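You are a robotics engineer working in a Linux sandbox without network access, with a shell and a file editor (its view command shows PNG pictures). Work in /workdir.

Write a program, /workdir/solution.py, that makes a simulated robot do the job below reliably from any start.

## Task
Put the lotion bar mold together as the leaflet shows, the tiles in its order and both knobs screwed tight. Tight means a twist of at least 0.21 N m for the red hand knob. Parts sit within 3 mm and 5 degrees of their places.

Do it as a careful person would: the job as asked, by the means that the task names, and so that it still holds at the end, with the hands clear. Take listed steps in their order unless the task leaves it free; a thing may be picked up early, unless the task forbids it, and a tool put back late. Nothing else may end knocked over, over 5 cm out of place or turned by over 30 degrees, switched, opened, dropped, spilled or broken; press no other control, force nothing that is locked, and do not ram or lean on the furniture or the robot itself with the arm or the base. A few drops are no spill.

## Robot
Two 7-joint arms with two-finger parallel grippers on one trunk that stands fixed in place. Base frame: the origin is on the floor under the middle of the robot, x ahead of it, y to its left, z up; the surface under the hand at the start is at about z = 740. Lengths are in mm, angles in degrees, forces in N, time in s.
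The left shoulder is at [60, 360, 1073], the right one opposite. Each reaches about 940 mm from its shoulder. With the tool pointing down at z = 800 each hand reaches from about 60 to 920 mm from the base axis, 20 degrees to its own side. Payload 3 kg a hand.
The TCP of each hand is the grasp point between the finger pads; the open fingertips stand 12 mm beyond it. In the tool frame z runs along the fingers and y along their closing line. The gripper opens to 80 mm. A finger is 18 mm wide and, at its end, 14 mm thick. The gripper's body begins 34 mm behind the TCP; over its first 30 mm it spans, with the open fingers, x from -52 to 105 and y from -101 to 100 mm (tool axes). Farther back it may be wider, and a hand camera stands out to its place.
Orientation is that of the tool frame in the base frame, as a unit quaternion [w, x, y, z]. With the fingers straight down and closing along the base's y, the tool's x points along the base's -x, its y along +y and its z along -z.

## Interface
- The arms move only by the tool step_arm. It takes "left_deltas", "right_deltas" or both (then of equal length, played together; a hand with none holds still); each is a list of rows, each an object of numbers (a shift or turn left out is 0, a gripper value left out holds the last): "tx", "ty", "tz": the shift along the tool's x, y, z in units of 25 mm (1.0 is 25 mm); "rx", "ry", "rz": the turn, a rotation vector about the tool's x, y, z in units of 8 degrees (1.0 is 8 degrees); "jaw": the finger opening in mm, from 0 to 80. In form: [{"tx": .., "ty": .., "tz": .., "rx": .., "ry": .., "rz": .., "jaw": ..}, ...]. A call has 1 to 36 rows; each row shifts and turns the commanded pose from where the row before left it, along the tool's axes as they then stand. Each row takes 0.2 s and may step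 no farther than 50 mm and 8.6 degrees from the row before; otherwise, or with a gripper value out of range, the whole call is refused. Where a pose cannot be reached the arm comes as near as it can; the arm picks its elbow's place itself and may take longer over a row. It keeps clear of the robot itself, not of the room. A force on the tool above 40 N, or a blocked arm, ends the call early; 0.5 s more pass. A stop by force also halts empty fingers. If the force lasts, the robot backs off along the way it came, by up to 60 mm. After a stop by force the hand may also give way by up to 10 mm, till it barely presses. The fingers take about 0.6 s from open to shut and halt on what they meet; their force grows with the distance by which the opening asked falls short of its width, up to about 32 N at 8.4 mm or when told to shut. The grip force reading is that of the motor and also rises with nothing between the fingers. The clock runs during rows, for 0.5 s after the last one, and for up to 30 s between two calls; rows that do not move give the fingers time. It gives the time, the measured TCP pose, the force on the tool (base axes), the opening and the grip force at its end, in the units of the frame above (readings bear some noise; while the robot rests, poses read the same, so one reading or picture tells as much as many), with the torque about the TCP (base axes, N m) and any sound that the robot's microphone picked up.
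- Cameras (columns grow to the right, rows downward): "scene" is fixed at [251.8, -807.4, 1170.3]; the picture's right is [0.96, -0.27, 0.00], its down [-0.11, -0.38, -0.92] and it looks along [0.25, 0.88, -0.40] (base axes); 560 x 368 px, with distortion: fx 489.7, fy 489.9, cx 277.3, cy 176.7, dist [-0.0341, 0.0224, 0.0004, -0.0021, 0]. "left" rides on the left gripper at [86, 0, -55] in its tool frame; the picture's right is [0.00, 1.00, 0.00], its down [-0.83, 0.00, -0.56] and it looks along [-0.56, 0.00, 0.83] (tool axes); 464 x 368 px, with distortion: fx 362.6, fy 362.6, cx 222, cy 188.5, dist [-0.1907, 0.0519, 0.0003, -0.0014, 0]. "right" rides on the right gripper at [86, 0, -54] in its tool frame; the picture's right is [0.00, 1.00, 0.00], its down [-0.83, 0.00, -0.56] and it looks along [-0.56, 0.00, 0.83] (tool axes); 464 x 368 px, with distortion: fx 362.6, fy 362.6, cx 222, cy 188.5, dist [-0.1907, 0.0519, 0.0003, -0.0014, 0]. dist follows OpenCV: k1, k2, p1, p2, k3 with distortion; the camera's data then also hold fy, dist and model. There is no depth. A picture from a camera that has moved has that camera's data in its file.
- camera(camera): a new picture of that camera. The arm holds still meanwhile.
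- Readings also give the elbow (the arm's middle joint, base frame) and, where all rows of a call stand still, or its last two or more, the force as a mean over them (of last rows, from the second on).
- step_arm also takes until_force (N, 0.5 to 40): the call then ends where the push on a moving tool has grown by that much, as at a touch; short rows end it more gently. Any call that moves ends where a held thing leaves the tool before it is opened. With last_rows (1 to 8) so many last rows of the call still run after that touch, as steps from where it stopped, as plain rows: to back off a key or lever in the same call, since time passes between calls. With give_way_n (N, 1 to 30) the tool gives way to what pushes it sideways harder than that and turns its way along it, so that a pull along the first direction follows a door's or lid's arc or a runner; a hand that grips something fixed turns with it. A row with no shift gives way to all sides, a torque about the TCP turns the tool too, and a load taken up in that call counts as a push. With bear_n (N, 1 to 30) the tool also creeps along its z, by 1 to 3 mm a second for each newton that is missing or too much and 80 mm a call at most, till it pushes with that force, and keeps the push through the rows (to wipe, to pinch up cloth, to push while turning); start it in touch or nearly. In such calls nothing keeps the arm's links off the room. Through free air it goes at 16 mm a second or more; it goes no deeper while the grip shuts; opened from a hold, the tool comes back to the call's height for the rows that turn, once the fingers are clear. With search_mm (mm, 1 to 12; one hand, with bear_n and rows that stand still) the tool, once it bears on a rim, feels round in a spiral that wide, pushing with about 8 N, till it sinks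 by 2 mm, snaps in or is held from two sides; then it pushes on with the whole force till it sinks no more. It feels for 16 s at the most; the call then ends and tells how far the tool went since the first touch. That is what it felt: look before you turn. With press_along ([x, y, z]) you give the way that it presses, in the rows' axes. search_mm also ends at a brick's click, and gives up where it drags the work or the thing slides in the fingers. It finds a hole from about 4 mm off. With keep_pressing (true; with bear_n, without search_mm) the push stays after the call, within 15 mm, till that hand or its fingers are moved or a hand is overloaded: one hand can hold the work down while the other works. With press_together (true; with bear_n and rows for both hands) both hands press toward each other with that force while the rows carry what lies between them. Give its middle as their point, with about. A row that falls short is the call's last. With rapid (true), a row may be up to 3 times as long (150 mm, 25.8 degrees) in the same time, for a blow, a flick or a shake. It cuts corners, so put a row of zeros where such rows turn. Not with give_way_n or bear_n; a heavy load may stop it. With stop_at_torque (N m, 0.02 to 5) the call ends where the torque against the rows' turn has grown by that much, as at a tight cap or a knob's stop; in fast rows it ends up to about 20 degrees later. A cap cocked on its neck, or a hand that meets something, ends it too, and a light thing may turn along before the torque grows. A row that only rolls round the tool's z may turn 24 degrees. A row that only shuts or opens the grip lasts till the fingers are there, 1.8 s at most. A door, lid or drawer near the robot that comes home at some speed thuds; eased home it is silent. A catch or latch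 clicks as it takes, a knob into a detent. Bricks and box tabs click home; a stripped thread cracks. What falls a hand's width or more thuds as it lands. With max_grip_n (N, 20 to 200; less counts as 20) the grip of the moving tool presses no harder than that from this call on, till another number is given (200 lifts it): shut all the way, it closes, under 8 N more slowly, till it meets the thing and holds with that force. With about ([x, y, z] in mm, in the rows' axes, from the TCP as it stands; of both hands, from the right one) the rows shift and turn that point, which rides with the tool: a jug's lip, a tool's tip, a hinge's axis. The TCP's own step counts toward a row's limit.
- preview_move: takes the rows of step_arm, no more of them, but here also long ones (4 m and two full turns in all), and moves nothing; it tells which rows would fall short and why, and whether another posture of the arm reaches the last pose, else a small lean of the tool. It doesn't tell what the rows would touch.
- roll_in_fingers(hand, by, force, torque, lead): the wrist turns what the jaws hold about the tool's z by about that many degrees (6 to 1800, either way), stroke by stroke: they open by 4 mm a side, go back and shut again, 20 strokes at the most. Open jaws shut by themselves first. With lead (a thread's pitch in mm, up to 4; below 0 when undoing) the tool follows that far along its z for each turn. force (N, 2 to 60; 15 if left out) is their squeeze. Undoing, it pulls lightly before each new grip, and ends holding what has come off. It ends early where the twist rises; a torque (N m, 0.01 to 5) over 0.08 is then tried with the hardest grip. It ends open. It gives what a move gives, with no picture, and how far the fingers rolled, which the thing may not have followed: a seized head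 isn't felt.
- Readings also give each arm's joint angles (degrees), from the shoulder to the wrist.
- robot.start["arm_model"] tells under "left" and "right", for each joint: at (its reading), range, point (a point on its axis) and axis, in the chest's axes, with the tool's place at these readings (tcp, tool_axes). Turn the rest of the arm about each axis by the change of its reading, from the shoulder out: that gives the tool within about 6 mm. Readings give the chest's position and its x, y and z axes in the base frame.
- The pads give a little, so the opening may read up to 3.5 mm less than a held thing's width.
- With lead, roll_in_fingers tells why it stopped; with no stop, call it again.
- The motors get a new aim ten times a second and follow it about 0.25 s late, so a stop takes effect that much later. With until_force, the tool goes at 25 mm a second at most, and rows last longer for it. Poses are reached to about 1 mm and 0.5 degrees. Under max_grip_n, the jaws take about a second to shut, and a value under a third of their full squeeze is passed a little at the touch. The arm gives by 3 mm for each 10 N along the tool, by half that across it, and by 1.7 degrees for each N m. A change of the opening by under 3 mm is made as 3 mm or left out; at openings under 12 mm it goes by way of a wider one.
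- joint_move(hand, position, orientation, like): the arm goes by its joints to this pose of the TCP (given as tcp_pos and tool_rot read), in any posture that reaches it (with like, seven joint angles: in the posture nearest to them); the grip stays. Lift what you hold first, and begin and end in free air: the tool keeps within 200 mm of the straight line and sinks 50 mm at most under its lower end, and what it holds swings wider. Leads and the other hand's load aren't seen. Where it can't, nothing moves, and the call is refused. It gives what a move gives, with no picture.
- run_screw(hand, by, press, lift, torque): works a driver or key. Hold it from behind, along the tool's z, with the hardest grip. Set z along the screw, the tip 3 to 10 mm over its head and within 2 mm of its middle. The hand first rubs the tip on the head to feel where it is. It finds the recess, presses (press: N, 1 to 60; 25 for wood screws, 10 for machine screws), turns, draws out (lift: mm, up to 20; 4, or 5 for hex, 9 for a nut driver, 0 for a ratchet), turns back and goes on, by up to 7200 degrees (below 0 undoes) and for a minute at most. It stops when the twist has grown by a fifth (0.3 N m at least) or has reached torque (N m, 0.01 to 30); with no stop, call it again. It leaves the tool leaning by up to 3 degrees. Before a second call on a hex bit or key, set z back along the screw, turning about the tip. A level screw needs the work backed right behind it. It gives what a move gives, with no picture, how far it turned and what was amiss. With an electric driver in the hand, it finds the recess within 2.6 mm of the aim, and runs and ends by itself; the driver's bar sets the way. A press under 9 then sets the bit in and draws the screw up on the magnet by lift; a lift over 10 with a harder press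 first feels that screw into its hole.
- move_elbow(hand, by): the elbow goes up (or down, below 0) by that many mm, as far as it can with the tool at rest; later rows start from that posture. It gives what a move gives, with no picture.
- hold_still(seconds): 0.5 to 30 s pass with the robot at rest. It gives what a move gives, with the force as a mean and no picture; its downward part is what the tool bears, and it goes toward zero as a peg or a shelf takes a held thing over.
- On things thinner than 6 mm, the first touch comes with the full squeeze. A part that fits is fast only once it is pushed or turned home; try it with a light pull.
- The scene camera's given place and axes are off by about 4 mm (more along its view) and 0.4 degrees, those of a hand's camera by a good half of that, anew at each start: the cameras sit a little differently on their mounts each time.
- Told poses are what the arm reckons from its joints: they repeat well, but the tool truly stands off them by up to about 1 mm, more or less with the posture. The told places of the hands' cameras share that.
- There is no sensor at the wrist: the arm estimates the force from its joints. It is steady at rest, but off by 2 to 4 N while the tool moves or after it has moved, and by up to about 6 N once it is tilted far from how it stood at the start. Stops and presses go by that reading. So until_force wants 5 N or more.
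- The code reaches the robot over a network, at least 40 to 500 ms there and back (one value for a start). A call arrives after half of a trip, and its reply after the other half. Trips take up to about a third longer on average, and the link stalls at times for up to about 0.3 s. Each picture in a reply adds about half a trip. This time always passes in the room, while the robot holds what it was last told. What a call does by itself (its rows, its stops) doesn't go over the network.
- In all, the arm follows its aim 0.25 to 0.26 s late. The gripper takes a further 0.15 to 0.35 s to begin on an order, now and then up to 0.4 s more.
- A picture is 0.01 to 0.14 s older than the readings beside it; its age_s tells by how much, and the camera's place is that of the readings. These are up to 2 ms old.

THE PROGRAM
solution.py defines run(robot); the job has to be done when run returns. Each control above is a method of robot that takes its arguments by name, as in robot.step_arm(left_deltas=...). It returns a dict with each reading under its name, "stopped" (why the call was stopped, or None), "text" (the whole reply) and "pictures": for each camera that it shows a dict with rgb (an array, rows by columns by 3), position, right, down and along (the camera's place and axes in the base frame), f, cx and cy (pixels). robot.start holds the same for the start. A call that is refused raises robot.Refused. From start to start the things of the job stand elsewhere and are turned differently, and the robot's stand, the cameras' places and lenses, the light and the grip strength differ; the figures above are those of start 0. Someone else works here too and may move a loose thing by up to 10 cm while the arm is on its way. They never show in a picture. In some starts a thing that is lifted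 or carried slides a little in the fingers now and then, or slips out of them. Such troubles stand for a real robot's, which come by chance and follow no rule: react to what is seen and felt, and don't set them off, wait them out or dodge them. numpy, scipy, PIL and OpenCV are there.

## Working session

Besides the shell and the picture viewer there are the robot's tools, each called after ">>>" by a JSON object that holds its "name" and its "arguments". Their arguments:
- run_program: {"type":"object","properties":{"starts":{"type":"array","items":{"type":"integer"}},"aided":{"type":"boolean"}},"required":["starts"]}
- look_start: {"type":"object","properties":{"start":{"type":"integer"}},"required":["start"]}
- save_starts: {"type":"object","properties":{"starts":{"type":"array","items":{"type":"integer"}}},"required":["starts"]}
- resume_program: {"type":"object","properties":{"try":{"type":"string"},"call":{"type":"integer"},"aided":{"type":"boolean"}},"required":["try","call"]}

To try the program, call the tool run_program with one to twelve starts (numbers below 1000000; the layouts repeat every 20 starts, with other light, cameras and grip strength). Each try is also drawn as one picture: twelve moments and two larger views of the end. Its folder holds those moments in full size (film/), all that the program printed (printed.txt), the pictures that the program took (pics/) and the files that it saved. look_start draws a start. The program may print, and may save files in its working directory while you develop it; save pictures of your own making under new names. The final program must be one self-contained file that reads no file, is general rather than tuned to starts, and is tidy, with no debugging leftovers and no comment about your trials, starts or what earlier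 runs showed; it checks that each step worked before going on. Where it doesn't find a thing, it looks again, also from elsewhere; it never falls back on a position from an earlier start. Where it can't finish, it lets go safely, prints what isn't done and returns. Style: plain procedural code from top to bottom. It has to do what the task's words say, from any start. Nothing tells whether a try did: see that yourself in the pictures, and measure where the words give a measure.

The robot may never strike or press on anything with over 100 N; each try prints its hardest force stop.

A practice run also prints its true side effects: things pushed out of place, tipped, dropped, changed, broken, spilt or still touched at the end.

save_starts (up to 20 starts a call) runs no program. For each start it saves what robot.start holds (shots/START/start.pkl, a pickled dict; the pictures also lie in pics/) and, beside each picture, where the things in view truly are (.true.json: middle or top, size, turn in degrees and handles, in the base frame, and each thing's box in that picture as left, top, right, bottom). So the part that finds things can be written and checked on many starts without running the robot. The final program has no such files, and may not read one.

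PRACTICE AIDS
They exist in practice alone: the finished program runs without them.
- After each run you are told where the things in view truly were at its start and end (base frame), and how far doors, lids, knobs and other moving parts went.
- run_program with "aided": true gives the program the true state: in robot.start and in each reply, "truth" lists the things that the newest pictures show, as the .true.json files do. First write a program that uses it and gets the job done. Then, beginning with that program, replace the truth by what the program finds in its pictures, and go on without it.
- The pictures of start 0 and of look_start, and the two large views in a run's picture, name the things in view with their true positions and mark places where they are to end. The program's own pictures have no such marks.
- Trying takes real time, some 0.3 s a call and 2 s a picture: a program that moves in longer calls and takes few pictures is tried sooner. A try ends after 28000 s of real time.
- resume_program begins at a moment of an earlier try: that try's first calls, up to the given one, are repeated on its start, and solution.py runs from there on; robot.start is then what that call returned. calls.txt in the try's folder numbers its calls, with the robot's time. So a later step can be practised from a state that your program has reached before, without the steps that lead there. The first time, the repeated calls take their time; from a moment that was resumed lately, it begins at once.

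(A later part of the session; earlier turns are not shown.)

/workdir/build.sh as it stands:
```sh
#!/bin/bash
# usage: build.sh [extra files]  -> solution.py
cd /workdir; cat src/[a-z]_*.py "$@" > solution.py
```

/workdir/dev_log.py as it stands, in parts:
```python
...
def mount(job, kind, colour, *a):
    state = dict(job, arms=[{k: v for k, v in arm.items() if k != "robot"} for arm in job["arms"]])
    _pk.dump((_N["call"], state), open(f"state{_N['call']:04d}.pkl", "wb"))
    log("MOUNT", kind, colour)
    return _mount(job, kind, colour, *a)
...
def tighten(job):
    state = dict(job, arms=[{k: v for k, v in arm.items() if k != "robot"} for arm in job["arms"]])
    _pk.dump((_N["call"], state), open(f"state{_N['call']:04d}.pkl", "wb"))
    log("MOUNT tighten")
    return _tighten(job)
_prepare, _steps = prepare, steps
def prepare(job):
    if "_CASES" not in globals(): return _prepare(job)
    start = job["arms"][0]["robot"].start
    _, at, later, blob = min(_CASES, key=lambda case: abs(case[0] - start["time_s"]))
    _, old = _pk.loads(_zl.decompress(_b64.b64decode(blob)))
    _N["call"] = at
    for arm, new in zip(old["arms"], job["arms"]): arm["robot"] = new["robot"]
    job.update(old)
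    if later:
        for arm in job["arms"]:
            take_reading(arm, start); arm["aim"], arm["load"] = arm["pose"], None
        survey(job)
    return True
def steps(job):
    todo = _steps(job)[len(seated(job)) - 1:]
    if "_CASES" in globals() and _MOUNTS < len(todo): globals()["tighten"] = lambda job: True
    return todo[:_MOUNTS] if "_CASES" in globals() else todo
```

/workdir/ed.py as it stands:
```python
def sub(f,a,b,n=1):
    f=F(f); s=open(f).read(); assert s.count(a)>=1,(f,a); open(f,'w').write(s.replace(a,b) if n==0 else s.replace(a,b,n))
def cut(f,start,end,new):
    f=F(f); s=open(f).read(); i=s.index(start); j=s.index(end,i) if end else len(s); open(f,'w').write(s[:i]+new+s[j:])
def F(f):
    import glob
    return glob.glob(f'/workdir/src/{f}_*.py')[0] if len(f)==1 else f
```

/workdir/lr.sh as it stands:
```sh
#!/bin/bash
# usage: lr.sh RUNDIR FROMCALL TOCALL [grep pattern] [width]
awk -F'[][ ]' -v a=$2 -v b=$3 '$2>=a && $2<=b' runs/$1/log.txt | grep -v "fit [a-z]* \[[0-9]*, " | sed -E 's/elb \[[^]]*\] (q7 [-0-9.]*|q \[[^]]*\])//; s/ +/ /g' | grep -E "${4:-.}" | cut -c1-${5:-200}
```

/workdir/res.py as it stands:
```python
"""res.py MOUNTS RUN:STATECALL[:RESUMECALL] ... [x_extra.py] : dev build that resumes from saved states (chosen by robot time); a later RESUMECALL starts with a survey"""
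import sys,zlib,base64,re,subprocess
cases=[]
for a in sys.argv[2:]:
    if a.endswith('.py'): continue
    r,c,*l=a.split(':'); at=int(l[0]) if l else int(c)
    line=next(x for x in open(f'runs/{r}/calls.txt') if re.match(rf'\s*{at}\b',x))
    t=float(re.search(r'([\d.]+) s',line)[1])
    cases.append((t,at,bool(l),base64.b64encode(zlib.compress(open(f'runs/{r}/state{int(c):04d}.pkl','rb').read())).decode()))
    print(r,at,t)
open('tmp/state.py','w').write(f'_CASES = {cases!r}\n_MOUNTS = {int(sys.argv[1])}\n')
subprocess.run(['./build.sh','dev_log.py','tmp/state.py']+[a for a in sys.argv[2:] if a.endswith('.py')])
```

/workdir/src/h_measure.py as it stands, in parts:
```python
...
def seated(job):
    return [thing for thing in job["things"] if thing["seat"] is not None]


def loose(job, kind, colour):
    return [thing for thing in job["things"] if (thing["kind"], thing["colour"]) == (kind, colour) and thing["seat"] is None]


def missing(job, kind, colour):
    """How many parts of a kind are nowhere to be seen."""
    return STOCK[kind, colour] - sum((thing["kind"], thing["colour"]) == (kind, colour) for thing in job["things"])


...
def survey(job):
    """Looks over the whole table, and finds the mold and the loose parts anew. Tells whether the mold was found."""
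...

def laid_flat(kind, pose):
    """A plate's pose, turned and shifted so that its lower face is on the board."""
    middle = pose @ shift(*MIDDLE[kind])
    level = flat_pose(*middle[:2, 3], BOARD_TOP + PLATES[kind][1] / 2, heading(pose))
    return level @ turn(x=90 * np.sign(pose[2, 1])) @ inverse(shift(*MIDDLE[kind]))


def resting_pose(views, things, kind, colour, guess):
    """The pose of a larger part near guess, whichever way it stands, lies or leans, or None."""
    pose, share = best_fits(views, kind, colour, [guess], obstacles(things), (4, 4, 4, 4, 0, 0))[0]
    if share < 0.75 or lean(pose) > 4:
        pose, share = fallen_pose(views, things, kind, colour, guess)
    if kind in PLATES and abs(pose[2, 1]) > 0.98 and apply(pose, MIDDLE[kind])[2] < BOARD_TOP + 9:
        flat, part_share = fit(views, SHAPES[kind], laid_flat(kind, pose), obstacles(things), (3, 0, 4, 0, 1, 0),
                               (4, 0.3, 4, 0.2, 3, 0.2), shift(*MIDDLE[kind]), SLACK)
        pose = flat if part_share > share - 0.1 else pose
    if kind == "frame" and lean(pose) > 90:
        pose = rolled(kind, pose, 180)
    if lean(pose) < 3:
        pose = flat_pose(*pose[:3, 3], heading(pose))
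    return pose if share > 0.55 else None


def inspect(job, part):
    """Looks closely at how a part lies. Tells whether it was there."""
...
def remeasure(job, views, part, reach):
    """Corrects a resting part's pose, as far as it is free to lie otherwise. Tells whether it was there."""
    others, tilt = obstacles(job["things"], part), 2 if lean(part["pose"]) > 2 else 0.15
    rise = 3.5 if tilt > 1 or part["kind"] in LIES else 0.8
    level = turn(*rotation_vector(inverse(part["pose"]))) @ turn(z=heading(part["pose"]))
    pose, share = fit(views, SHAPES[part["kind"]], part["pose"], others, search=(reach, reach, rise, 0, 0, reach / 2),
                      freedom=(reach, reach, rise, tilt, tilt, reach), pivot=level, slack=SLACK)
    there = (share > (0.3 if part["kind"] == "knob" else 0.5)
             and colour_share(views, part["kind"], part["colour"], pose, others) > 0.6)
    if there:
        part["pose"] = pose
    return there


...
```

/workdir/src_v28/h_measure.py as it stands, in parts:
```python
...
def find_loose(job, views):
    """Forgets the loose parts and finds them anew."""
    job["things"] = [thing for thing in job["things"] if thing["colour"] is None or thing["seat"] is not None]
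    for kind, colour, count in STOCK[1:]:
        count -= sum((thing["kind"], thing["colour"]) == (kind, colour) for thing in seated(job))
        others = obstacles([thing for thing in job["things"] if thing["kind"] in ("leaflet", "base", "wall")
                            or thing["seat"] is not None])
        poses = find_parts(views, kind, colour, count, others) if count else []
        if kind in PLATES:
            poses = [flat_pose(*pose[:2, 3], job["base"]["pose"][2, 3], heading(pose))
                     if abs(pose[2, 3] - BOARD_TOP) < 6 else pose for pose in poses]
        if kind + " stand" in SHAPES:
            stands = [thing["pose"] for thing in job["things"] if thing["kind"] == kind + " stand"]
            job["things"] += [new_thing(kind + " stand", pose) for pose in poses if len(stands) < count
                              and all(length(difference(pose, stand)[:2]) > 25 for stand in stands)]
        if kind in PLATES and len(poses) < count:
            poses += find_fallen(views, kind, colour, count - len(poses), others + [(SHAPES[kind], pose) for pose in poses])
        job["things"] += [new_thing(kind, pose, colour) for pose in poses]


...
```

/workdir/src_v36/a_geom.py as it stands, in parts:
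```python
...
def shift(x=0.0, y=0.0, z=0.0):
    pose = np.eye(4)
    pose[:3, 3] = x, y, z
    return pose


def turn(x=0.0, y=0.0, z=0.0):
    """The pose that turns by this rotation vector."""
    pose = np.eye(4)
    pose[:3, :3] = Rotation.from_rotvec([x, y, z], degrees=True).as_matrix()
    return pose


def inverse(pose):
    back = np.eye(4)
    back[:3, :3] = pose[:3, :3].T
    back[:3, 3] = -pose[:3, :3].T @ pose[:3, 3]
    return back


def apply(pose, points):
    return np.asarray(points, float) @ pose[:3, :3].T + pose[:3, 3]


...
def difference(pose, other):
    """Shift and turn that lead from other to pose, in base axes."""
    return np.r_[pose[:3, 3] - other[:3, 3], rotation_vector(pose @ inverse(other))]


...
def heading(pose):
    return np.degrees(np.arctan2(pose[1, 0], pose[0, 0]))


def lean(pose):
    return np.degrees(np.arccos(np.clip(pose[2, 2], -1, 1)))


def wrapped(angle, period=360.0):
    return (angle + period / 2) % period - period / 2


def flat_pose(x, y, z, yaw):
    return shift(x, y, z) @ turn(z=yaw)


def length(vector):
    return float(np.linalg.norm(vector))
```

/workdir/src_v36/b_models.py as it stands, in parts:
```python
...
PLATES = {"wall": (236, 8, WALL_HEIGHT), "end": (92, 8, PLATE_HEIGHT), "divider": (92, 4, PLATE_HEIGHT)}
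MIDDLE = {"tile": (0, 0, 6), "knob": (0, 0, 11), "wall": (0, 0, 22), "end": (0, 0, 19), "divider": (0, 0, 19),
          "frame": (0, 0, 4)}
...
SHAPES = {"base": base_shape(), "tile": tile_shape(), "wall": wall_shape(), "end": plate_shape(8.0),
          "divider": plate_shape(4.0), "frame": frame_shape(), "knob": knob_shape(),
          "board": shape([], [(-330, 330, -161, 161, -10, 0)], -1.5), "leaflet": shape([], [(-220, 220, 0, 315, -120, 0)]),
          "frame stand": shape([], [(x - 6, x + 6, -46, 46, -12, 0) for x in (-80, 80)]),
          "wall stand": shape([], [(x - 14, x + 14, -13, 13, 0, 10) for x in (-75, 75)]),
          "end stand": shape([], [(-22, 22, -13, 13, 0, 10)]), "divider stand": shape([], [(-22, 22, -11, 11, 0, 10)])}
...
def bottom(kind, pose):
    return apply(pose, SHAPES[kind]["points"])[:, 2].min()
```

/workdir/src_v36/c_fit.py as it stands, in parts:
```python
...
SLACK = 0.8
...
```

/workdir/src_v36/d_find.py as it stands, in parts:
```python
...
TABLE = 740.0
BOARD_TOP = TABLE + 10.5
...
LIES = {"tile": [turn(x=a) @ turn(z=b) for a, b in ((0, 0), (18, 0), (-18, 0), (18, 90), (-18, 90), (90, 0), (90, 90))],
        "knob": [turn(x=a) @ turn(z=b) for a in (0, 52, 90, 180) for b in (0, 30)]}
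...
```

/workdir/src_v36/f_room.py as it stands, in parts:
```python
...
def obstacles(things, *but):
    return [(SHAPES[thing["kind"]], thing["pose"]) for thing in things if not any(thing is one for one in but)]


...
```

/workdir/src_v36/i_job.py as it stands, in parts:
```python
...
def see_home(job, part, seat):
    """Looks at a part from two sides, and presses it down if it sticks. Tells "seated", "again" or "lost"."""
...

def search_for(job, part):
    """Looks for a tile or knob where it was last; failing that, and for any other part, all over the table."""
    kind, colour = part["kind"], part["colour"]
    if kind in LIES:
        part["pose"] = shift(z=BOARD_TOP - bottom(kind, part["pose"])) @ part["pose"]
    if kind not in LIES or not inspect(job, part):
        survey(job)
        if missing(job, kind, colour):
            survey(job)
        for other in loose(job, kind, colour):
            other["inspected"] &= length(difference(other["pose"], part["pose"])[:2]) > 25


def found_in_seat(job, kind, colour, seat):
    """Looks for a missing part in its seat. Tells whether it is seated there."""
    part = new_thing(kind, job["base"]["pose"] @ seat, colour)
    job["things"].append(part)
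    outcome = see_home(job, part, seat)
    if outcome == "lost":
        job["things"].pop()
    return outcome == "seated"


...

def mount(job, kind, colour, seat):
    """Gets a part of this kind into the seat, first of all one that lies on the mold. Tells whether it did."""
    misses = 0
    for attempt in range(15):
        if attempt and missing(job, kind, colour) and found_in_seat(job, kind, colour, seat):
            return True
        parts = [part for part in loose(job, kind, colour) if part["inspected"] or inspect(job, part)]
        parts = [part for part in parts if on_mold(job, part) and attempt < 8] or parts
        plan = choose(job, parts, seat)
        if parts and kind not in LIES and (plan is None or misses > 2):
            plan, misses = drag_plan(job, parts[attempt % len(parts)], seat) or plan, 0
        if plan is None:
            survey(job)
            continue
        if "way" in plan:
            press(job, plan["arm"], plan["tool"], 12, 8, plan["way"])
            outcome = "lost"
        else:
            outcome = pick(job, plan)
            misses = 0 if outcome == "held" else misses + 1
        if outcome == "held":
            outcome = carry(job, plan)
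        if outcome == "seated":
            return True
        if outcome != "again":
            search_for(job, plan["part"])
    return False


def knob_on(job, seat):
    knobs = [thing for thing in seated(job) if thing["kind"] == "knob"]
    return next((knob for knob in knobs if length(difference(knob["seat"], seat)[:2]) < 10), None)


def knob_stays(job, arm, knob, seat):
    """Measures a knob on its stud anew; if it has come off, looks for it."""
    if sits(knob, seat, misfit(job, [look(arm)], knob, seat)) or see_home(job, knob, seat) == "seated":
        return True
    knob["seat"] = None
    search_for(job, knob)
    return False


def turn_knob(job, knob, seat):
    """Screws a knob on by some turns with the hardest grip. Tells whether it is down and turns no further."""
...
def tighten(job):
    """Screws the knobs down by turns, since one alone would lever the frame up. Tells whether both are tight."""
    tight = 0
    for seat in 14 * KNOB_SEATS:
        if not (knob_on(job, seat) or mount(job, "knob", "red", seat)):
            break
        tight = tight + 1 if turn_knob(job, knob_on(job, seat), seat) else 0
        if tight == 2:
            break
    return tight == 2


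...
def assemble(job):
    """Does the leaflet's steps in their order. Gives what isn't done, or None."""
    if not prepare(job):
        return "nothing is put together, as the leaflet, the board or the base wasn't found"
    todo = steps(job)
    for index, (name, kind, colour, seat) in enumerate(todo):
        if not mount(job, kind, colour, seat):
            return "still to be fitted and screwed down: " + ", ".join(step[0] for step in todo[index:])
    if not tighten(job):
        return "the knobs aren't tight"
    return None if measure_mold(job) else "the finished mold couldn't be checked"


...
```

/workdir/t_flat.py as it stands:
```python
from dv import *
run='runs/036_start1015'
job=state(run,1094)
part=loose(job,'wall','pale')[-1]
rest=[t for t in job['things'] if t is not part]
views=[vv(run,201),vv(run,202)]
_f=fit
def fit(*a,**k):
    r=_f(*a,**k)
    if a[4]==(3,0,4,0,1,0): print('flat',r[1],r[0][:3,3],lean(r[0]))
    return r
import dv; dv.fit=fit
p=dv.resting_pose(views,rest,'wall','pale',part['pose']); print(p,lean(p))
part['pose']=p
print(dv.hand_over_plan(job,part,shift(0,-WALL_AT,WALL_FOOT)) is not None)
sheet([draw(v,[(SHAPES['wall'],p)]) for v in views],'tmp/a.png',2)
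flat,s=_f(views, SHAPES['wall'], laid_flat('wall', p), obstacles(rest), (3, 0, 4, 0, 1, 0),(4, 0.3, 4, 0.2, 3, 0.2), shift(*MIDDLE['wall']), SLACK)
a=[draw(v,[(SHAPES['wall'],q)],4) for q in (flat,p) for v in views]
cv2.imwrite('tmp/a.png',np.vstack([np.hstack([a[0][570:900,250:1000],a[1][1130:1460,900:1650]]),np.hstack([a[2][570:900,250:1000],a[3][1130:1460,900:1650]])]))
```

View /workdir/tmp/a.png

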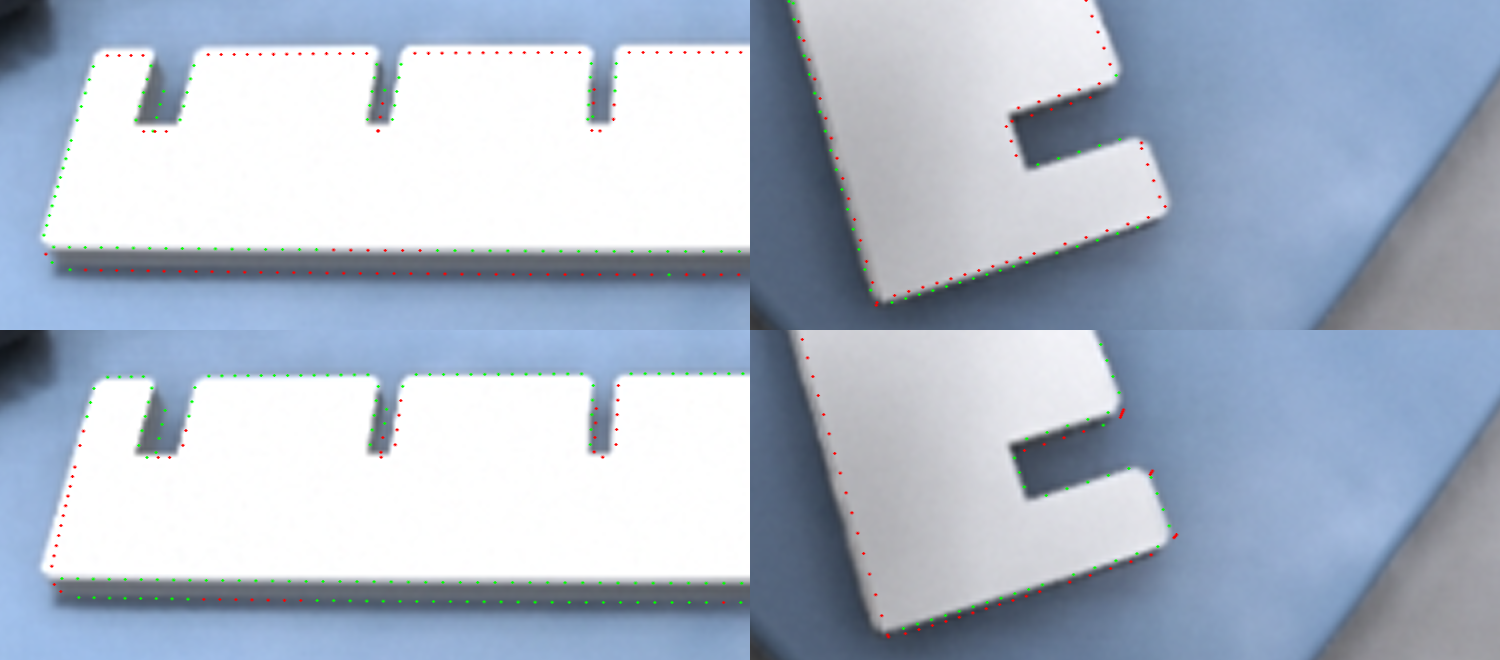

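```bash
cd /workdir && python - <<'EOF'
from ed import *
cut('h','def laid_flat(kind, pose):','def resting_pose','''def laid_flat(views, kind, pose, others):
    """A plate's pose, made level if its middle is so low that it must lie flat on the board or the table."""
    x, y, z = apply(pose, MIDDLE[kind])
    for level in np.array([BOARD_TOP, TABLE]) + PLATES[kind][1] / 2:
        if abs(pose[2, 1]) > 0.98 and abs(z - level) < 3:
            guess = flat_pose(x, y, level, heading(pose)) @ turn(x=90 * np.sign(pose[2, 1])) @ inverse(shift(*MIDDLE[kind]))
            return fit(views, SHAPES[kind], guess, others, (3, 0, 4, 0, 1, 0), (4, 0.3, 4, 0.2, 3, 0.2), slack=SLACK)[0]
    return pose


''')
cut('h','    if kind in PLATES and abs(pose[2, 1]) > 0.98','    if kind == "frame" and lean(pose) > 90','''    if kind in PLATES:
        pose = laid_flat(views, kind, pose, obstacles(things))
''')
sub('h','''    others, tilt = obstacles(job["things"], part), 2 if lean(part["pose"]) > 2 else 0.15
''','''    others, tilt = obstacles(job["things"], part), 2 if abs(wrapped(lean(part["pose"]), 90)) > 0.5 else 0.15
''')
EOF
sed -i '/^flat,s=/,$d' t_flat.py; python t_flat.py; grep -n "lean(" src/*.py | cut -c1-170
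```

```text
flat 0.5883905013192612 [552.73 250.51 754.48] 89.99191080351
[[ -0.87   0.    -0.5  552.73]
 [  0.5   -0.    -0.87 250.51]
 [ -0.    -1.     0.   754.48]
 [  0.     0.     0.     1.  ]] 89.99191080351
True
src/a_geom.py:60:def lean(pose):
src/g_grip.py:25:        tilt = 180 - lean(tool)
src/g_grip.py:52:        if lean(one["grip"]) < (160 if part["kind"] == "knob" else 145):
src/g_grip.py:86:        if np.sign((part["pose"] @ about)[2, 1]) == SIDE[giver["hand"]] or lean(start) < 150:
src/g_grip.py:102:    choices = [dict(one, attitude=turn(x=22 * (lean(one["grip"]) < 140))) for one in grips(part)[:150]]
src/g_grip.py:106:        cost = 3 + back + (angle / 15) ** 2 + (180 - lean(part["pose"] @ grip)) / 10 + abs(along) / 30
src/g_grip.py:156:    wanted = 90 if lean(part["pose"]) > 135 else 0
src/g_grip.py:167:                ends.append(((lean(tool @ inverse(one["grip"])) - wanted) ** 2 / (10 if wanted else 20), tilt))
src/h_measure.py:245:    if lean(pose) < (4 if kind == "tile" else 9):
src/h_measure.py:263:    if share < 0.75 or lean(pose) > 4:
src/h_measure.py:267:    if kind == "frame" and lean(pose) > 90:
src/h_measure.py:269:    if lean(pose) < 3:
src/h_measure.py:292:    others, tilt = obstacles(job["things"], part), 2 if abs(wrapped(lean(part["pose"]), 90)) > 0.5 else 0.15
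src/i_job.py:65:    stand = vacant_stand(job, part) if lean(arm["held"]) > 140 and width < 20 else None
src/i_job.py:118:    if off is None or lean(off) > 3.5:
src/i_job.py:200:    best, fallen = None, [part for part in parts if part["kind"] in PLATES and lean(part["pose"]) > 8]
```

```bash
cd /workdir && python - <<'EOF'
from ed import *
sub('h','90)) > 0.5 else 0.15','90)) > 2 else 0.15')
cut('i','def search_for(job, part):','def found_in_seat','''def check_walls(job):
    """Till an end holds them, the walls can be knocked over in their grooves; such a one counts as loose again."""
    kinds = [thing["kind"] for thing in seated(job)]
    for wall in [thing for thing in seated(job) if thing["kind"] == "wall" and "end" not in kinds]:
        if see_home(job, wall, wall["seat"]) != "seated":
            wall["seat"] = None


def search_for(job, part):
    """Looks for a tile or knob where it was last; failing that, and for any other part, all over the table."""
    kind, colour = part["kind"], part["colour"]
    if kind in LIES:
        part["pose"] = shift(z=BOARD_TOP - bottom(kind, part["pose"])) @ part["pose"]
    if kind not in LIES or not inspect(job, part):
        check_walls(job)
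        survey(job)
        if missing(job, kind, colour):
            survey(job)
        for other in loose(job, kind, colour):
            other["inspected"] &= length(difference(other["pose"], part["pose"])[:2]) > 25


''')
cut('i','def mount(job, kind, colour, seat):','        if attempt and missing','''def mount(job, kind, colour, seat):
    """Gets a part of this kind into the seat, first of all one that lies on the mold. Tells whether it did."""
    misses, done = 0, len(seated(job))
    for attempt in range(15):
        if len(seated(job)) < done:
            break
''')
cut('i','def knob_on(job, seat):','def knob_stays','''def occupant(job, kind, seat):
    """The part of this kind that is in the seat, or None."""
    parts = [thing for thing in seated(job) if thing["kind"] == kind]
    return next((part for part in parts if length(difference(part["seat"], seat)[:2]) < 10), None)


''')
sub('i','''        if not (knob_on(job, seat) or mount(job, "knob", "red", seat)):
            break
        tight = tight + 1 if turn_knob(job, knob_on(job, seat), seat) else 0''','''        if not (occupant(job, "knob", seat) or mount(job, "knob", "red", seat)):
            break
        tight = tight + 1 if turn_knob(job, occupant(job, "knob", seat), seat) else 0''')
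cut('i','    todo = steps(job)\n','    if not tighten(job):','''    todo, setbacks = steps(job), 0
    while open_steps(job, todo):
        done = len(seated(job))
        if not mount(job, *open_steps(job, todo)[0][1:]):
            setbacks += 1
            if len(seated(job)) >= done or setbacks > 3:
                return "still to be fitted and screwed down: " + ", ".join(step[0] for step in open_steps(job, todo))
''')
sub('i','def prepare(job):','''def open_steps(job, todo):
    return [(name, kind, colour, seat) for name, kind, colour, seat in todo if occupant(job, kind, seat) is None]


def prepare(job):''')
sub('dev_log.py','''    todo = _steps(job)[len(seated(job)) - 1:]
    if "_CASES" in globals() and _MOUNTS < len(todo): globals()["tighten"] = lambda job: True
    return todo[:_MOUNTS] if "_CASES" in globals() else todo''','''    todo = _steps(job)
    if "_CASES" not in globals(): return todo
    count = len(seated(job)) - 1 + _MOUNTS
    if count < len(todo): globals()["tighten"] = lambda job: True
    return todo[:count]''')
EOF
python res.py 2 031_start1015:313:379 031_start1014:463:477 031_start1009:441:451 031_start1010:304:313
```

```text
031_start1015 379 596.4
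031_start1014 477 787.7
031_start1009 451 808.3
031_start1010 313 499.0
```

>>> {"name": "resume_program", "arguments": {"try": "031_start1015", "call": 379}}

```text
start 1015: the program ran to its end; ended at 2695 s after 943 calls; force stops 0; side effects: none; picture: runs/037_start1015/film.png
truly, at the start (base frame, mm): mold base middle [561.0, -10.0, 790.0], turned -90.0 degrees; honeycomb tile middle [551.0, 200.0, 756.0], turned -90.0 degrees; flower tile middle [625.0, 330.0, 754.0], turned 15.0 degrees; leaf tile middle [627.0, 223.0, 756.0], turned -172.0 degrees; star tile middle [541.0, 380.0, 746.0], turned -66.0 degrees; stripe tile middle [697.0, 268.0, 756.0], turned 158.0 degrees; long mold wall middle [423.0, -10.0, 772.0], turned -90.0 degrees; long mold wall middle [469.0, -10.0, 772.0], turned -90.0 degrees; mold end middle [671.0, -255.0, 769.0], turned 0.0 degrees; mold divider middle [628.0, -255.0, 769.0], turned 0.0 degrees; mold divider middle [585.0, -255.0, 769.0], turned 0.0 degrees; mold divider middle [542.0, -255.0, 769.0], turned 0.0 degrees; mold divider middle [499.0, -255.0, 769.0], turned 0.0 degrees; mold end middle [456.0, -255.0, 769.0], turned 0.0 degrees; clamp frame middle [675.0, -10.0, 766.0], turned -90.0 degrees; red hand knob middle [473.0, 182.0, 760.0], turned 87.0 degrees
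truly, at the end (base frame, mm): mold base middle [570.0, -10.0, 790.0], turned -87.0 degrees; honeycomb tile middle [567.0, 70.0, 776.0], turned -87.0 degrees; flower tile middle [569.0, 29.0, 776.0], turned -87.0 degrees; leaf tile middle [570.0, -10.0, 776.0], turned 93.0 degrees; star tile middle [572.0, -50.0, 776.0], turned -87.0 degrees; stripe tile middle [574.0, -90.0, 776.0], turned -87.0 degrees; long mold wall middle [500.0, -59.0, 760.0], turned -87.0 degrees; long mold wall middle [602.0, -9.0, 786.0], turned -87.0 degrees; mold end middle [671.0, -255.0, 769.0], turned 0.0 degrees; mold divider middle [628.0, -255.0, 769.0], turned 0.0 degrees; mold divider middle [585.0, -255.0, 769.0], turned 0.0 degrees; mold divider middle [542.0, -255.0, 769.0], turned 0.0 degrees; mold divider middle [499.0, -255.0, 769.0], turned 0.0 degrees; mold end middle [456.0, -255.0, 769.0], turned 0.0 degrees; clamp frame middle [675.0, -10.0, 766.0], turned -90.0 degrees; red hand knob middle [473.0, 182.0, 760.0], turned 87.0 degrees
Not done: still to be fitted and screwed down: wall, end.
```

>>> {"name": "resume_program", "arguments": {"try": "031_start1014", "call": 477}}

```text
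start 1014: the program ran to its end; ended at 962 s after 104 calls; force stops 0; side effects: none; picture: runs/038_start1014/film.png
truly, at the start (base frame, mm): mold base middle [575.0, 115.0, 790.0], turned -90.0 degrees; honeycomb tile middle [596.0, 314.0, 756.0], turned -46.0 degrees; flower tile middle [687.0, 406.0, 756.0], turned 30.0 degrees; leaf tile middle [676.0, 301.0, 756.0], turned 74.0 degrees; star tile middle [591.0, 391.0, 756.0], turned 51.0 degrees; stripe tile middle [608.0, 495.0, 746.0], turned -169.0 degrees; long mold wall middle [437.0, 116.0, 772.0], turned -90.0 degrees; long mold wall middle [483.0, 116.0, 772.0], turned -90.0 degrees; mold end middle [683.0, -131.0, 769.0], turned 0.0 degrees; mold divider middle [640.0, -131.0, 769.0], turned 0.0 degrees; mold divider middle [597.0, -130.0, 769.0], turned 0.0 degrees; mold divider middle [554.0, -130.0, 769.0], turned 0.0 degrees; mold divider middle [511.0, -130.0, 769.0], turned 0.0 degrees; mold end middle [468.0, -129.0, 769.0], turned 0.0 degrees; clamp frame middle [689.0, 114.0, 766.0], turned -90.0 degrees; red hand knob middle [481.0, 270.0, 760.0], turned 102.0 degrees
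truly, at the end (base frame, mm): mold base middle [571.0, 114.0, 790.0], turned -92.0 degrees; honeycomb tile middle [574.0, 193.0, 776.0], turned -92.0 degrees; flower tile middle [572.0, 154.0, 776.0], turned -92.0 degrees; leaf tile middle [571.0, 114.0, 776.0], turned 88.0 degrees; star tile middle [570.0, 74.0, 776.0], turned 88.0 degrees; stripe tile middle [569.0, 34.0, 776.0], turned 88.0 degrees; long mold wall middle [539.0, 114.0, 786.0], turned -92.0 degrees; long mold wall middle [603.0, 112.0, 786.0], turned -92.0 degrees; mold end middle [568.0, 12.0, 789.0], turned -92.0 degrees; mold divider middle [569.0, 54.0, 789.0], turned -92.0 degrees; mold divider middle [572.0, 133.0, 789.0], turned 88.0 degrees; mold divider middle [573.0, 173.0, 789.0], turned 89.0 degrees; mold divider middle [570.0, 93.0, 789.0], turned 88.0 degrees; mold end middle [574.0, 215.0, 789.0], turned 88.0 degrees; clamp frame middle [572.0, 113.0, 812.0], turned -92.0 degrees; red hand knob middle [567.0, -19.0, 833.0], turned 88.0 degrees
The mold is put together and both knobs are tight.
```

>>> {"name": "resume_program", "arguments": {"try": "031_start1009", "call": 451}}

```text
start 1009: the program ran to its end; ended at 2192 s after 603 calls; force stops 0; side effects: none; picture: runs/039_start1009/film.png
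truly, at the start (base frame, mm): mold base middle [513.0, 14.0, 790.0], turned -88.0 degrees; honeycomb tile middle [517.0, 205.0, 756.0], turned -170.0 degrees; flower tile middle [452.0, 284.0, 756.0], turned -99.0 degrees; leaf tile middle [639.0, 211.0, 756.0], turned 107.0 degrees; star tile middle [447.0, 422.0, 746.0], turned 176.0 degrees; stripe tile middle [547.0, 437.0, 746.0], turned -34.0 degrees; long mold wall middle [376.0, 9.0, 772.0], turned -88.0 degrees; long mold wall middle [422.0, 10.0, 772.0], turned -88.0 degrees; mold end middle [633.0, -227.0, 769.0], turned 2.0 degrees; mold divider middle [590.0, -229.0, 769.0], turned 2.0 degrees; mold divider middle [547.0, -230.0, 769.0], turned 2.0 degrees; mold divider middle [504.0, -232.0, 769.0], turned 2.0 degrees; mold divider middle [461.0, -233.0, 769.0], turned 2.0 degrees; mold end middle [418.0, -235.0, 769.0], turned 2.0 degrees; clamp frame middle [627.0, 18.0, 766.0], turned -88.0 degrees; red hand knob middle [431.0, 221.0, 760.0], turned -88.0 degrees
truly, at the end (base frame, mm): mold base middle [514.0, 14.0, 790.0], turned -88.0 degrees; honeycomb tile middle [511.0, 93.0, 776.0], turned 92.0 degrees; flower tile middle [512.0, 54.0, 776.0], turned -88.0 degrees; leaf tile middle [514.0, 13.0, 776.0], turned 92.0 degrees; star tile middle [515.0, -27.0, 776.0], turned 92.0 degrees; stripe tile middle [517.0, -66.0, 776.0], turned -88.0 degrees; long mold wall middle [481.0, 12.0, 786.0], turned -88.0 degrees; long mold wall middle [545.0, 15.0, 786.0], turned -88.0 degrees; mold end middle [517.0, -88.0, 789.0], turned -88.0 degrees; mold divider middle [512.0, 34.0, 789.0], turned -88.0 degrees; mold divider middle [514.0, -7.0, 789.0], turned -88.0 degrees; mold divider middle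 [516.0, -47.0, 789.0], turned -88.0 degrees; mold divider middle [511.0, 74.0, 789.0], turned -88.0 degrees; mold end middle [509.0, 116.0, 789.0], turned -88.0 degrees; clamp frame middle [627.0, 18.0, 766.0], turned -88.0 degrees; red hand knob middle [431.0, 221.0, 760.0], turned -88.0 degrees
The mold is put together and both knobs are tight.
```

>>> {"name": "resume_program", "arguments": {"try": "031_start1010", "call": 313}}

```text
start 1010: the program ran to its end; ended at 1095 s after 323 calls; force stops 0; side effects: none; picture: runs/040_start1010/film.png
truly, at the start (base frame, mm): mold base middle [564.0, -16.0, 790.0], turned -88.0 degrees; honeycomb tile middle [569.0, 197.0, 756.0], turned 136.0 degrees; flower tile middle [560.0, 283.0, 756.0], turned 27.0 degrees; leaf tile middle [646.0, 197.0, 756.0], turned -88.0 degrees; star tile middle [629.0, 383.0, 746.0], turned 105.0 degrees; stripe tile middle [488.0, 313.0, 756.0], turned -169.0 degrees; long mold wall middle [426.0, -22.0, 772.0], turned -88.0 degrees; long mold wall middle [472.0, -20.0, 772.0], turned -88.0 degrees; mold end middle [684.0, -256.0, 769.0], turned 2.0 degrees; mold divider middle [641.0, -258.0, 769.0], turned 2.0 degrees; mold divider middle [598.0, -260.0, 769.0], turned 2.0 degrees; mold divider middle [555.0, -262.0, 769.0], turned 2.0 degrees; mold divider middle [512.0, -263.0, 769.0], turned 2.0 degrees; mold end middle [469.0, -265.0, 769.0], turned 2.0 degrees; clamp frame middle [678.0, -11.0, 766.0], turned -88.0 degrees; red hand knob middle [481.0, 191.0, 760.0], turned -88.0 degrees
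truly, at the end (base frame, mm): mold base middle [564.0, -16.0, 790.0], turned -88.0 degrees; honeycomb tile middle [561.0, 64.0, 776.0], turned 92.0 degrees; flower tile middle [562.0, 24.0, 776.0], turned -88.0 degrees; leaf tile middle [564.0, -16.0, 776.0], turned -88.0 degrees; star tile middle [566.0, -56.0, 776.0], turned 92.0 degrees; stripe tile middle [567.0, -96.0, 776.0], turned 92.0 degrees; long mold wall middle [532.0, -18.0, 786.0], turned -88.0 degrees; long mold wall middle [596.0, -15.0, 786.0], turned -88.0 degrees; mold end middle [560.0, 86.0, 789.0], turned -88.0 degrees; mold divider middle [641.0, -258.0, 769.0], turned 2.0 degrees; mold divider middle [598.0, -260.0, 769.0], turned 2.0 degrees; mold divider middle [562.0, 44.0, 789.0], turned -87.0 degrees; mold divider middle [512.0, -263.0, 769.0], turned 2.0 degrees; mold end middle [568.0, -118.0, 789.0], turned 92.0 degrees; clamp frame middle [678.0, -11.0, 766.0], turned -88.0 degrees; red hand knob middle [481.0, 191.0, 760.0], turned -88.0 degrees
The mold is put together and both knobs are tight.
```

```bash
cd /workdir; cat ev.py | head -50; grep -E "CHOOSE|PRESS|SET_DOWN|PICK|SEE_HOME|INSPECT|HAND_OVER|DRAG_PLAN" runs/037_start1015/log.txt | cut -c1-230 | head -70
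```

```text
"""ev.py RUNDIR...: one line per mount, only those with something unusual (-a: all)"""
import sys,re
every='-a' in sys.argv
for run in [a for a in sys.argv[1:] if a[0]!='-']:
    print('==',run, open(run+'/printed.txt').read().strip()[-200:])
    cur=['start']; odd=False; press=''; out=[]
    def flush():
        if odd or every:
            s=' '.join(cur); print('  ',s if len(s)<1300 else s[:1300]+'...')
    for l in open(run+'/log.txt'):
        m=re.match(r'\[(\d+) (\d+)s\]\s+(.*)',l); 
        if not m: continue
        c,t,r=m.groups(); r=re.sub(' +',' ',r)
        if r.startswith('MOUNT'): flush(); cur=[f'[{c}]',r[6:]+':']; odd=False; picks=0
        elif r.startswith('CHOOSE'):
            m=re.search(r'(left|right) cost (\S+) grip <.*? l(\S+)> w(\S+) tilt (\S+)',r)
            cur.append(f"plan({m[1][0]} c{m[2]} t{180-float(m[3]):.0f} w{m[4]}{'' if m[5]=='None' else ' REGRIP'})" if m else 'NOPLAN'); odd|=not m or m[5]!='None'
        elif r.startswith('look'): view=r.split()[1]
        elif r.startswith('PICK') and 'held' not in r: cur.append(f"PICK-{r.split()[2]}@{c}v{view}"); odd=True
        elif r.startswith('PUSH_HOME'): x=float(r.split('-> ')[1].split()[0]); cur.append(f'push{x:.0f}'); odd|=abs(x)>2.5 and 'knob' not in cur[1]
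        elif r.startswith('LINE_UP') and 'None' in r.split('->')[1]: cur.append(f'LOST@{c}v{view}'); odd=True
        elif r.startswith('PRESS '): cur.append(f'DRAG@{c}' if '12 8' in r else f'PRESSDOWN@{c}'); odd=True
        elif r.startswith('SET_DOWN'): cur.append(f'setdown@{c}')
        elif r.startswith('SITS') and 'False' in r: cur.append(f'NOTSIT@{c}v{view}'); odd=True
        elif r.startswith(('INSPECT','MEASURE_MOLD')) and 'False' in r: cur.append(f'{r.split()[0]}-no@{c}v{view}'); odd=True
        elif r.startswith('FOUND'): cur.append(f'survey@{c}v{view}({r.count(";")+1})'); odd|=cur[0]!='start' or r.count(';')!=15
        elif r.startswith('TURN_KNOB'): cur.append('T' if 'True' in r else 't'); odd=True
        elif r.startswith('EVENT'): cur.append(r[6:40]+f'@{c}v{view}'); odd|='bear' not in r
        elif r.startswith('REPLY'):
            m=re.search(r'hardest press.*?(\d+ N)()',r)
            if m and m[0]!=press: press=m[0]; cur.append(f'PRESS({m[1]},{m[2]})@{c}'); odd=True
            r=re.sub(r'hardest press.*?so far: \d+ N','',r); r=re.sub(r'^REPLY \w+ \{.*?\}','',r); r=re.sub(r'fingers rolled.*','',r).strip(' |/')
            if 'since the first touch' in r: r=''
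            r=re.sub(r'stopped in row (\d+).*the held thing left the tool.*',r'SLIP\1',r)
            if r and 'by as much' not in r and 'stops so far' not in r[:14]:
                r=re.sub(r'hand out of reach.*?\(row \d+: (.*?)( \(1 is|;).*',r'REACH \1',r)[:70]
                if not cur[-1].startswith('{'+r): cur.append('{'+r+'}@'+c)
                odd=True
    flush()
[422 678s] INSPECT  pale wall <[469.  -11.7 771.9] h90.1 l111.6> -> True (5.8s)
[422 678s] CHOOSE -> None (1.0s)
[422 678s] DRAG_PLAN  pale wall <[469.  -11.7 771.9] h90.1 l111.6> <[  0. -32.  14.] h0.0 l0.0> -> DRAG pale wall <[469.  -11.7 771.9] h90.1 l111.6> right <[487.7 -13.9 784.3] h-89.9 l180.0> [  0.1 -70.    0. ] (10.1s)
[429 708s] PRESS  right <[487.7 -13.9 784.3] h-89.9 l180.0> 12 8 [  0.1 -70.    0. ] -> None (0.0s)
[434 715s] SEE_HOME  pale wall <[595.  -10.4 765.2] h90.2 l0.0> <[-0.5 31.9 14. ] h180.0 l0.0> -> seated (1.5s)
[477 798s] INSPECT  pale wall <[468.7 -78.8 771.3] h90.0 l110.7> -> True (6.6s)
[477 798s] CHOOSE -> None (1.0s)
[477 798s] DRAG_PLAN  pale wall <[468.7 -78.8 771.3] h90.0 l110.7> <[  0. -32.  14.] h0.0 l0.0> -> DRAG pale wall <[468.7 -78.8 771.3] h90.0 l110.7> right <[487.6 -76.6 783.8] h-90.0 l180.0> [ -0.05 100.     0.  ] (7.9s)
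[484 828s] PRESS  right <[487.6 -76.6 783.8] h-90.0 l180.0> 12 8 [ -0.05 100.     0.  ] -> None (0.0s)
[489 835s] SEE_HOME  pale wall <[595.6 -10.7 765.2] h90.3 l0.2> <[ 0.7 32.1 14. ] h180.0 l0.0> -> seated (1.8s)
[532 918s] INSPECT  pale wall <[470.6 -60.7 769.7] h90.4 l108.4> -> True (6.1s)
[536 928s] INSPECT  pale wall <[471.3 -60.8 770.5] h90.4 l109.6> -> True (6.2s)
[536 928s] CHOOSE -> None (1.0s)
[536 928s] DRAG_PLAN  pale wall <[471.3 -60.8 770.5] h90.4 l109.6> <[  0. -32.  14.] h0.0 l0.0> -> DRAG pale wall <[471.3 -60.8 770.5] h90.4 l109.6> right <[490.2 -58.5 783.2] h-89.6 l180.0> [ -0.72 100.     0.  ] (9.3s)
[543 957s] PRESS  right <[490.2 -58.5 783.2] h-89.6 l180.0> 12 8 [ -0.72 100.     0.  ] -> None (0.1s)
[548 964s] SEE_HOME  pale wall <[596.2 -10.8 765.7] h90.7 l0.2> <[ 1.1 32.  14. ] h180.0 l0.0> -> seated (1.7s)
[591 1050s] INSPECT  pale wall <[471.6 -64.9 769.6] h90.7 l108.2> -> True (6.5s)
[595 1060s] INSPECT  pale wall <[471.8 -65.  769.7] h90.6 l108.0> -> True (6.2s)
[595 1060s] CHOOSE -> None (1.0s)
[595 1060s] DRAG_PLAN  pale wall <[471.8 -65.  769.7] h90.6 l108.0> <[  0. -32.  14.] h0.0 l0.0> -> DRAG pale wall <[471.8 -65.  769.7] h90.6 l108.0> right <[491.  -62.6 782.7] h-89.4 l180.0> [-1.11 99.99  0.  ] (9.4s)
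[602 1088s] PRESS  right <[491.  -62.6 782.7] h-89.4 l180.0> 12 8 [-1.11 99.99  0.  ] -> None (0.0s)
[607 1095s] SEE_HOME  pale wall <[596.8 -10.4 765.4] h90.8 l0.3> <[ 1.1 32.1 14. ] h180.0 l0.0> -> seated (1.7s)
[650 1177s] INSPECT  pale wall <[472.1 -63.4 769.3] h91.0 l107.4> -> True (6.2s)
[654 1187s] INSPECT  pale wall <[472.2 -63.5 769.1] h90.9 l107.5> -> True (6.0s)
[654 1187s] CHOOSE -> None (1.0s)
[654 1187s] DRAG_PLAN  pale wall <[472.2 -63.5 769.1] h90.9 l107.5> <[  0. -32.  14.] h0.0 l0.0> -> DRAG pale wall <[472.2 -63.5 769.1] h90.9 l107.5> right <[491.4 -61.  782.2] h-89.1 l180.0> [-1.59 99.99  0.  ] (8.7s)
[661 1219s] PRESS  right <[491.4 -61.  782.2] h-89.1 l180.0> 12 8 [-1.59 99.99  0.  ] -> None (0.0s)
[666 1226s] SEE_HOME  pale wall <[597.6 -10.1 765.2] h91.3 l0.1> <[ 1.2 32.  14. ] h180.0 l0.0> -> seated (1.8s)
[709 1314s] INSPECT  pale wall <[473.3 -60.7 768.5] h91.5 l106.4> -> True (5.9s)
[713 1324s] INSPECT  pale wall <[473.4 -60.6 768.6] h91.5 l106.3> -> True (5.9s)
[713 1324s] CHOOSE -> None (1.0s)
[713 1324s] DRAG_PLAN  pale wall <[473.4 -60.6 768.6] h91.5 l106.3> <[  0. -32.  14.] h0.0 l0.0> -> DRAG pale wall <[473.4 -60.6 768.6] h91.5 l106.3> left <[492.7 -57.9 781.9] h91.5 l180.0> [-2.54 99.97  0.  ] (10.2s)
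[724 1365s] PRESS  left <[492.7 -57.9 781.9] h91.5 l180.0> 12 8 [-2.54 99.97  0.  ] -> None (0.1s)
[729 1372s] SEE_HOME  pale wall <[599.1  -9.3 765.5] h91.5 l0.3> <[ 1.2 31.8 14. ] h180.0 l0.0> -> seated (1.7s)
[770 1459s] INSPECT  pale wall <[473.8 -60.4 768.3] h91.6 l106.1> -> True (5.6s)
[774 1469s] INSPECT  pale wall <[474.3 -60.8 768.9] h91.6 l106.9> -> True (6.1s)
[774 1469s] CHOOSE -> None (1.0s)
[774 1469s] DRAG_PLAN  pale wall <[474.3 -60.8 768.9] h91.6 l106.9> <[  0. -32.  14.] h0.0 l0.0> -> DRAG pale wall <[474.3 -60.8 768.9] h91.6 l106.9> left <[493.5 -58.1 782.1] h91.6 l180.0> [-2.71 99.96  0.  ] (10.4s)
[785 1510s] PRESS  left <[493.5 -58.1 782.1] h91.6 l180.0> 12 8 [-2.71 99.96  0.  ] -> None (0.1s)
[790 1516s] SEE_HOME  pale wall <[599.6  -8.7 765.5] h91.8 l0.5> <[-0.2 31.7 14. ] h180.0 l0.0> -> seated (1.8s)
[831 1597s] INSPECT  pale wall <[474.6 -60.5 767.8] h91.8 l105.3> -> True (6.1s)
[835 1607s] INSPECT  pale wall <[474.6 -60.7 768.1] h91.8 l105.2> -> True (6.1s)
[835 1607s] CHOOSE -> None (1.0s)
[835 1607s] DRAG_PLAN  pale wall <[474.6 -60.7 768.1] h91.8 l105.2> <[  0. -32.  14.] h0.0 l0.0> -> DRAG pale wall <[474.6 -60.7 768.1] h91.8 l105.2> left <[494.  -57.9 781.5] h91.8 l180.0> [-3.12 99.95  0.  ] (10.3s)
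[846 1647s] PRESS  left <[494.  -57.9 781.5] h91.8 l180.0> 12 8 [-3.12 99.95  0.  ] -> None (0.1s)
[851 1654s] SEE_HOME  pale wall <[600.3  -8.  765.9] h92.0 l0.3> <[-0.3 31.7 14. ] h180.0 l0.0> -> seated (1.7s)
[892 1736s] INSPECT  pale wall <[475.1 -60.9 767.5] h92.2 l103.9> -> True (5.1s)
[896 1745s] INSPECT  pale wall <[475.  -61.  767.7] h92.1 l104.2> -> True (4.8s)
[896 1745s] CHOOSE -> None (0.8s)
[896 1745s] DRAG_PLAN  pale wall <[475.  -61.  767.7] h92.1 l104.2> <[  0. -32.  14.] h0.0 l0.0> -> DRAG pale wall <[475.  -61.  767.7] h92.1 l104.2> left <[494.5 -58.1 781.3] h92.1 l180.0> [-3.68 99.93  0.  ] (8.4s)
[907 1782s] PRESS  left <[494.5 -58.1 781.3] h92.1 l180.0> 12 8 [-3.68 99.93  0.  ] -> None (0.1s)
[912 1789s] SEE_HOME  pale wall <[600.6  -8.1 766.2] h92.2 l0.2> <[-0.8 31.8 14. ] h180.0 l0.0> -> seated (1.3s)
[953 1870s] INSPECT  pale wall <[475.8 -60.5 767.4] h92.2 l104.4> -> True (4.7s)
[957 1879s] INSPECT  pale wall <[475.7 -60.8 767.2] h92.2 l104.0> -> True (4.9s)
[957 1879s] CHOOSE -> None (0.8s)
[957 1879s] DRAG_PLAN  pale wall <[475.7 -60.8 767.2] h92.2 l104.0> <[  0. -32.  14.] h0.0 l0.0> -> DRAG pale wall <[475.7 -60.8 767.2] h92.2 l104.0> left <[495.2 -57.8 780.8] h92.2 l180.0> [-3.87 99.93  0.  ] (7.0s)
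[968 1914s] PRESS  left <[495.2 -57.8 780.8] h92.2 l180.0> 12 8 [-3.87 99.93  0.  ] -> None (0.1s)
[973 1922s] SEE_HOME  pale wall <[601.2  -8.2 765.8] h92.3 l0.2> <[-0.4 31.8 14. ] h180.0 l0.0> -> seated (1.6s)
[1014 2004s] INSPECT  pale wall <[476.1 -60.5 766.8] h92.4 l104.0> -> True (5.5s)
[1018 2014s] INSPECT  pale wall <[476.  -60.8 767.9] h92.3 l104.8> -> True (5.1s)
[1018 2014s] CHOOSE -> None (0.8s)
[1018 2014s] DRAG_PLAN  pale wall <[476.  -60.8 767.9] h92.3 l104.8> <[  0. -32.  14.] h0.0 l0.0> -> DRAG pale wall <[476.  -60.8 767.9] h92.3 l104.8> left <[495.5 -57.8 781.4] h92.3 l180.0> [-4.03 99.92  0.  ] (8.2s)
[1029 2051s] PRESS  left <[495.5 -57.8 781.4] h92.3 l180.0> 12 8 [-4.03 99.92  0.  ] -> None (0.1s)
[1034 2058s] SEE_HOME  pale wall <[601.5  -8.1 765.1] h92.4 l0.1> <[-0.7 31.7 14. ] h180.0 l0.0> -> seated (1.7s)
[1075 2137s] INSPECT  pale wall <[476.5 -60.9 766.9] h92.5 l104.0> -> True (5.6s)
[1079 2147s] INSPECT  pale wall <[476.5 -60.9 767.1] h92.5 l103.8> -> True (5.6s)
[1079 2147s] CHOOSE -> None (1.0s)
[1079 2147s] DRAG_PLAN  pale wall <[476.5 -60.9 767.1] h92.5 l103.8> <[  0. -32.  14.] h0.0 l0.0> -> DRAG pale wall <[476.5 -60.9 767.1] h92.5 l103.8> left <[496.  -57.8 780.8] h92.5 l180.0> [-4.35 99.91  0.  ] (8.8s)
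[1090 2185s] PRESS  left <[496.  -57.8 780.8] h92.5 l180.0> 12 8 [-4.35 99.91  0.  ] -> None (0.1s)
[1095 2192s] SEE_HOME  pale wall <[601.5  -8.  765. ] h92.5 l0.2> <[-0.6 31.8 14. ] h180.0 l0.0> -> seated (1.6s)
```

```bash
cd /workdir && ./lr.sh 037_start1015 470 490 "look|move" 170 | tail -22; python ov.py 2 2 037_start1015:$(./lr.sh 037_start1015 470 477 look | tail -1 | awk '{print $NF}') 037_start1015:$(./lr.sh 037_start1015 526 536 look | tail -1 | awk '{print $NF}')
```

```text
[470 760s] move r [547.6 -66.7 930.8] miss [ 0.27 0.05 -0.21 -0.3 0.2 0.05] F [ 1.1 -0.5 1.1] w 80.0 {} 
[471 760s] look 26
[472 763s] move r [615.8 -38.4 930.8] miss [ 0.43 -0.12 -0.11 -0.02 0.36 0.09] F [ 0.1 -0.8 0.8] w 80.0 {} 
[473 763s] look 27
[474 795s] move r [ 534.8 -119.8 916.5] miss [-0.77 0.03 0.06 0.41 0.08 -0.03] F [ 0.3 -1.8 0.8] w 80.0 {} 
[475 795s] look 28
[476 798s] move r [ 461.6 -129.4 916.5] miss [ 0.36 -0.03 0.06 0.06 -0.1 0.1 ] F [1.2 0.3 2. ] w 80.0 {} 
[477 798s] look 29
[478 815s] move r [487.6 -76.6 850. ] miss [-0.36 0.3 -0.52 -0.08 0.24 -0.11] F [ 1.3 -0.5 1.1] w 80.0 {} 
[479 816s] move r [487.4 -76.5 849.7] miss [-0.28 0.05 -0.36 -0.04 0.12 -0.14] F [ 1.2 -0.5 1.1] w 0.0 {'jaw': 0} 
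[480 818s] move r [487.6 -76.6 791.8] miss [-0.16 0.2 0.27 0.08 -0.24 -0.11] F [ 1.6 -1.4 -0.1] w 0.0 {'pace': 10} 
[481 820s] move r [487.6 -76.6 771.8] miss [ 0.34 0.3 12.87 0. -0.16 -0.11] F [ 0.7 -1. 2.6] w 0.0 {'pace': 3, 'until_force': 8, 'rest': 0} NOT
[482 821s] move r [487.9 -76.3 782.2] miss [0. 0.1 2.4 0. 0. 0. ] F [-0.9 -2. 7.2] w 0.0 {'pace': 2} 
[483 827s] move r [487.9 23.7 783.4] miss [ 0.05 -0.15 -1. 0. 0. 0. ] F [ 1.2 -0.4 0.9] w 0.0 {'pace': 4, 'until_force': 15} 
[484 828s] move r [487.9 23.6 812.4] miss [-0.4 -0.7 -0.9 0.08 -0.08 0. ] F [ 1. -0.1 -0.2] w 0.0 {'pace': 12} 
[485 830s] move r [579.8 -69.2 968.8] miss [ 0.79 -0.11 0.19 0.04 0.32 0.05] F [ 0.7 -0.3 0.8] w 0.0 {} 
[486 832s] move r [580.2 -69.3 968.9] miss [ 0.1 0.24 -1.1 0.02 0.16 0.02] F [-0.2 -0.1 -0.1] w 79.4 {'jaw': 80.0} 
[487 832s] look 30
[488 835s] move r [648.1 -41. 968.8] miss [ 0.25 0.42 -0.31 -0.25 -0.05 -0.02] F [ 0.8 -0.3 0.9] w 79.4 {} 
[489 835s] look 31
```

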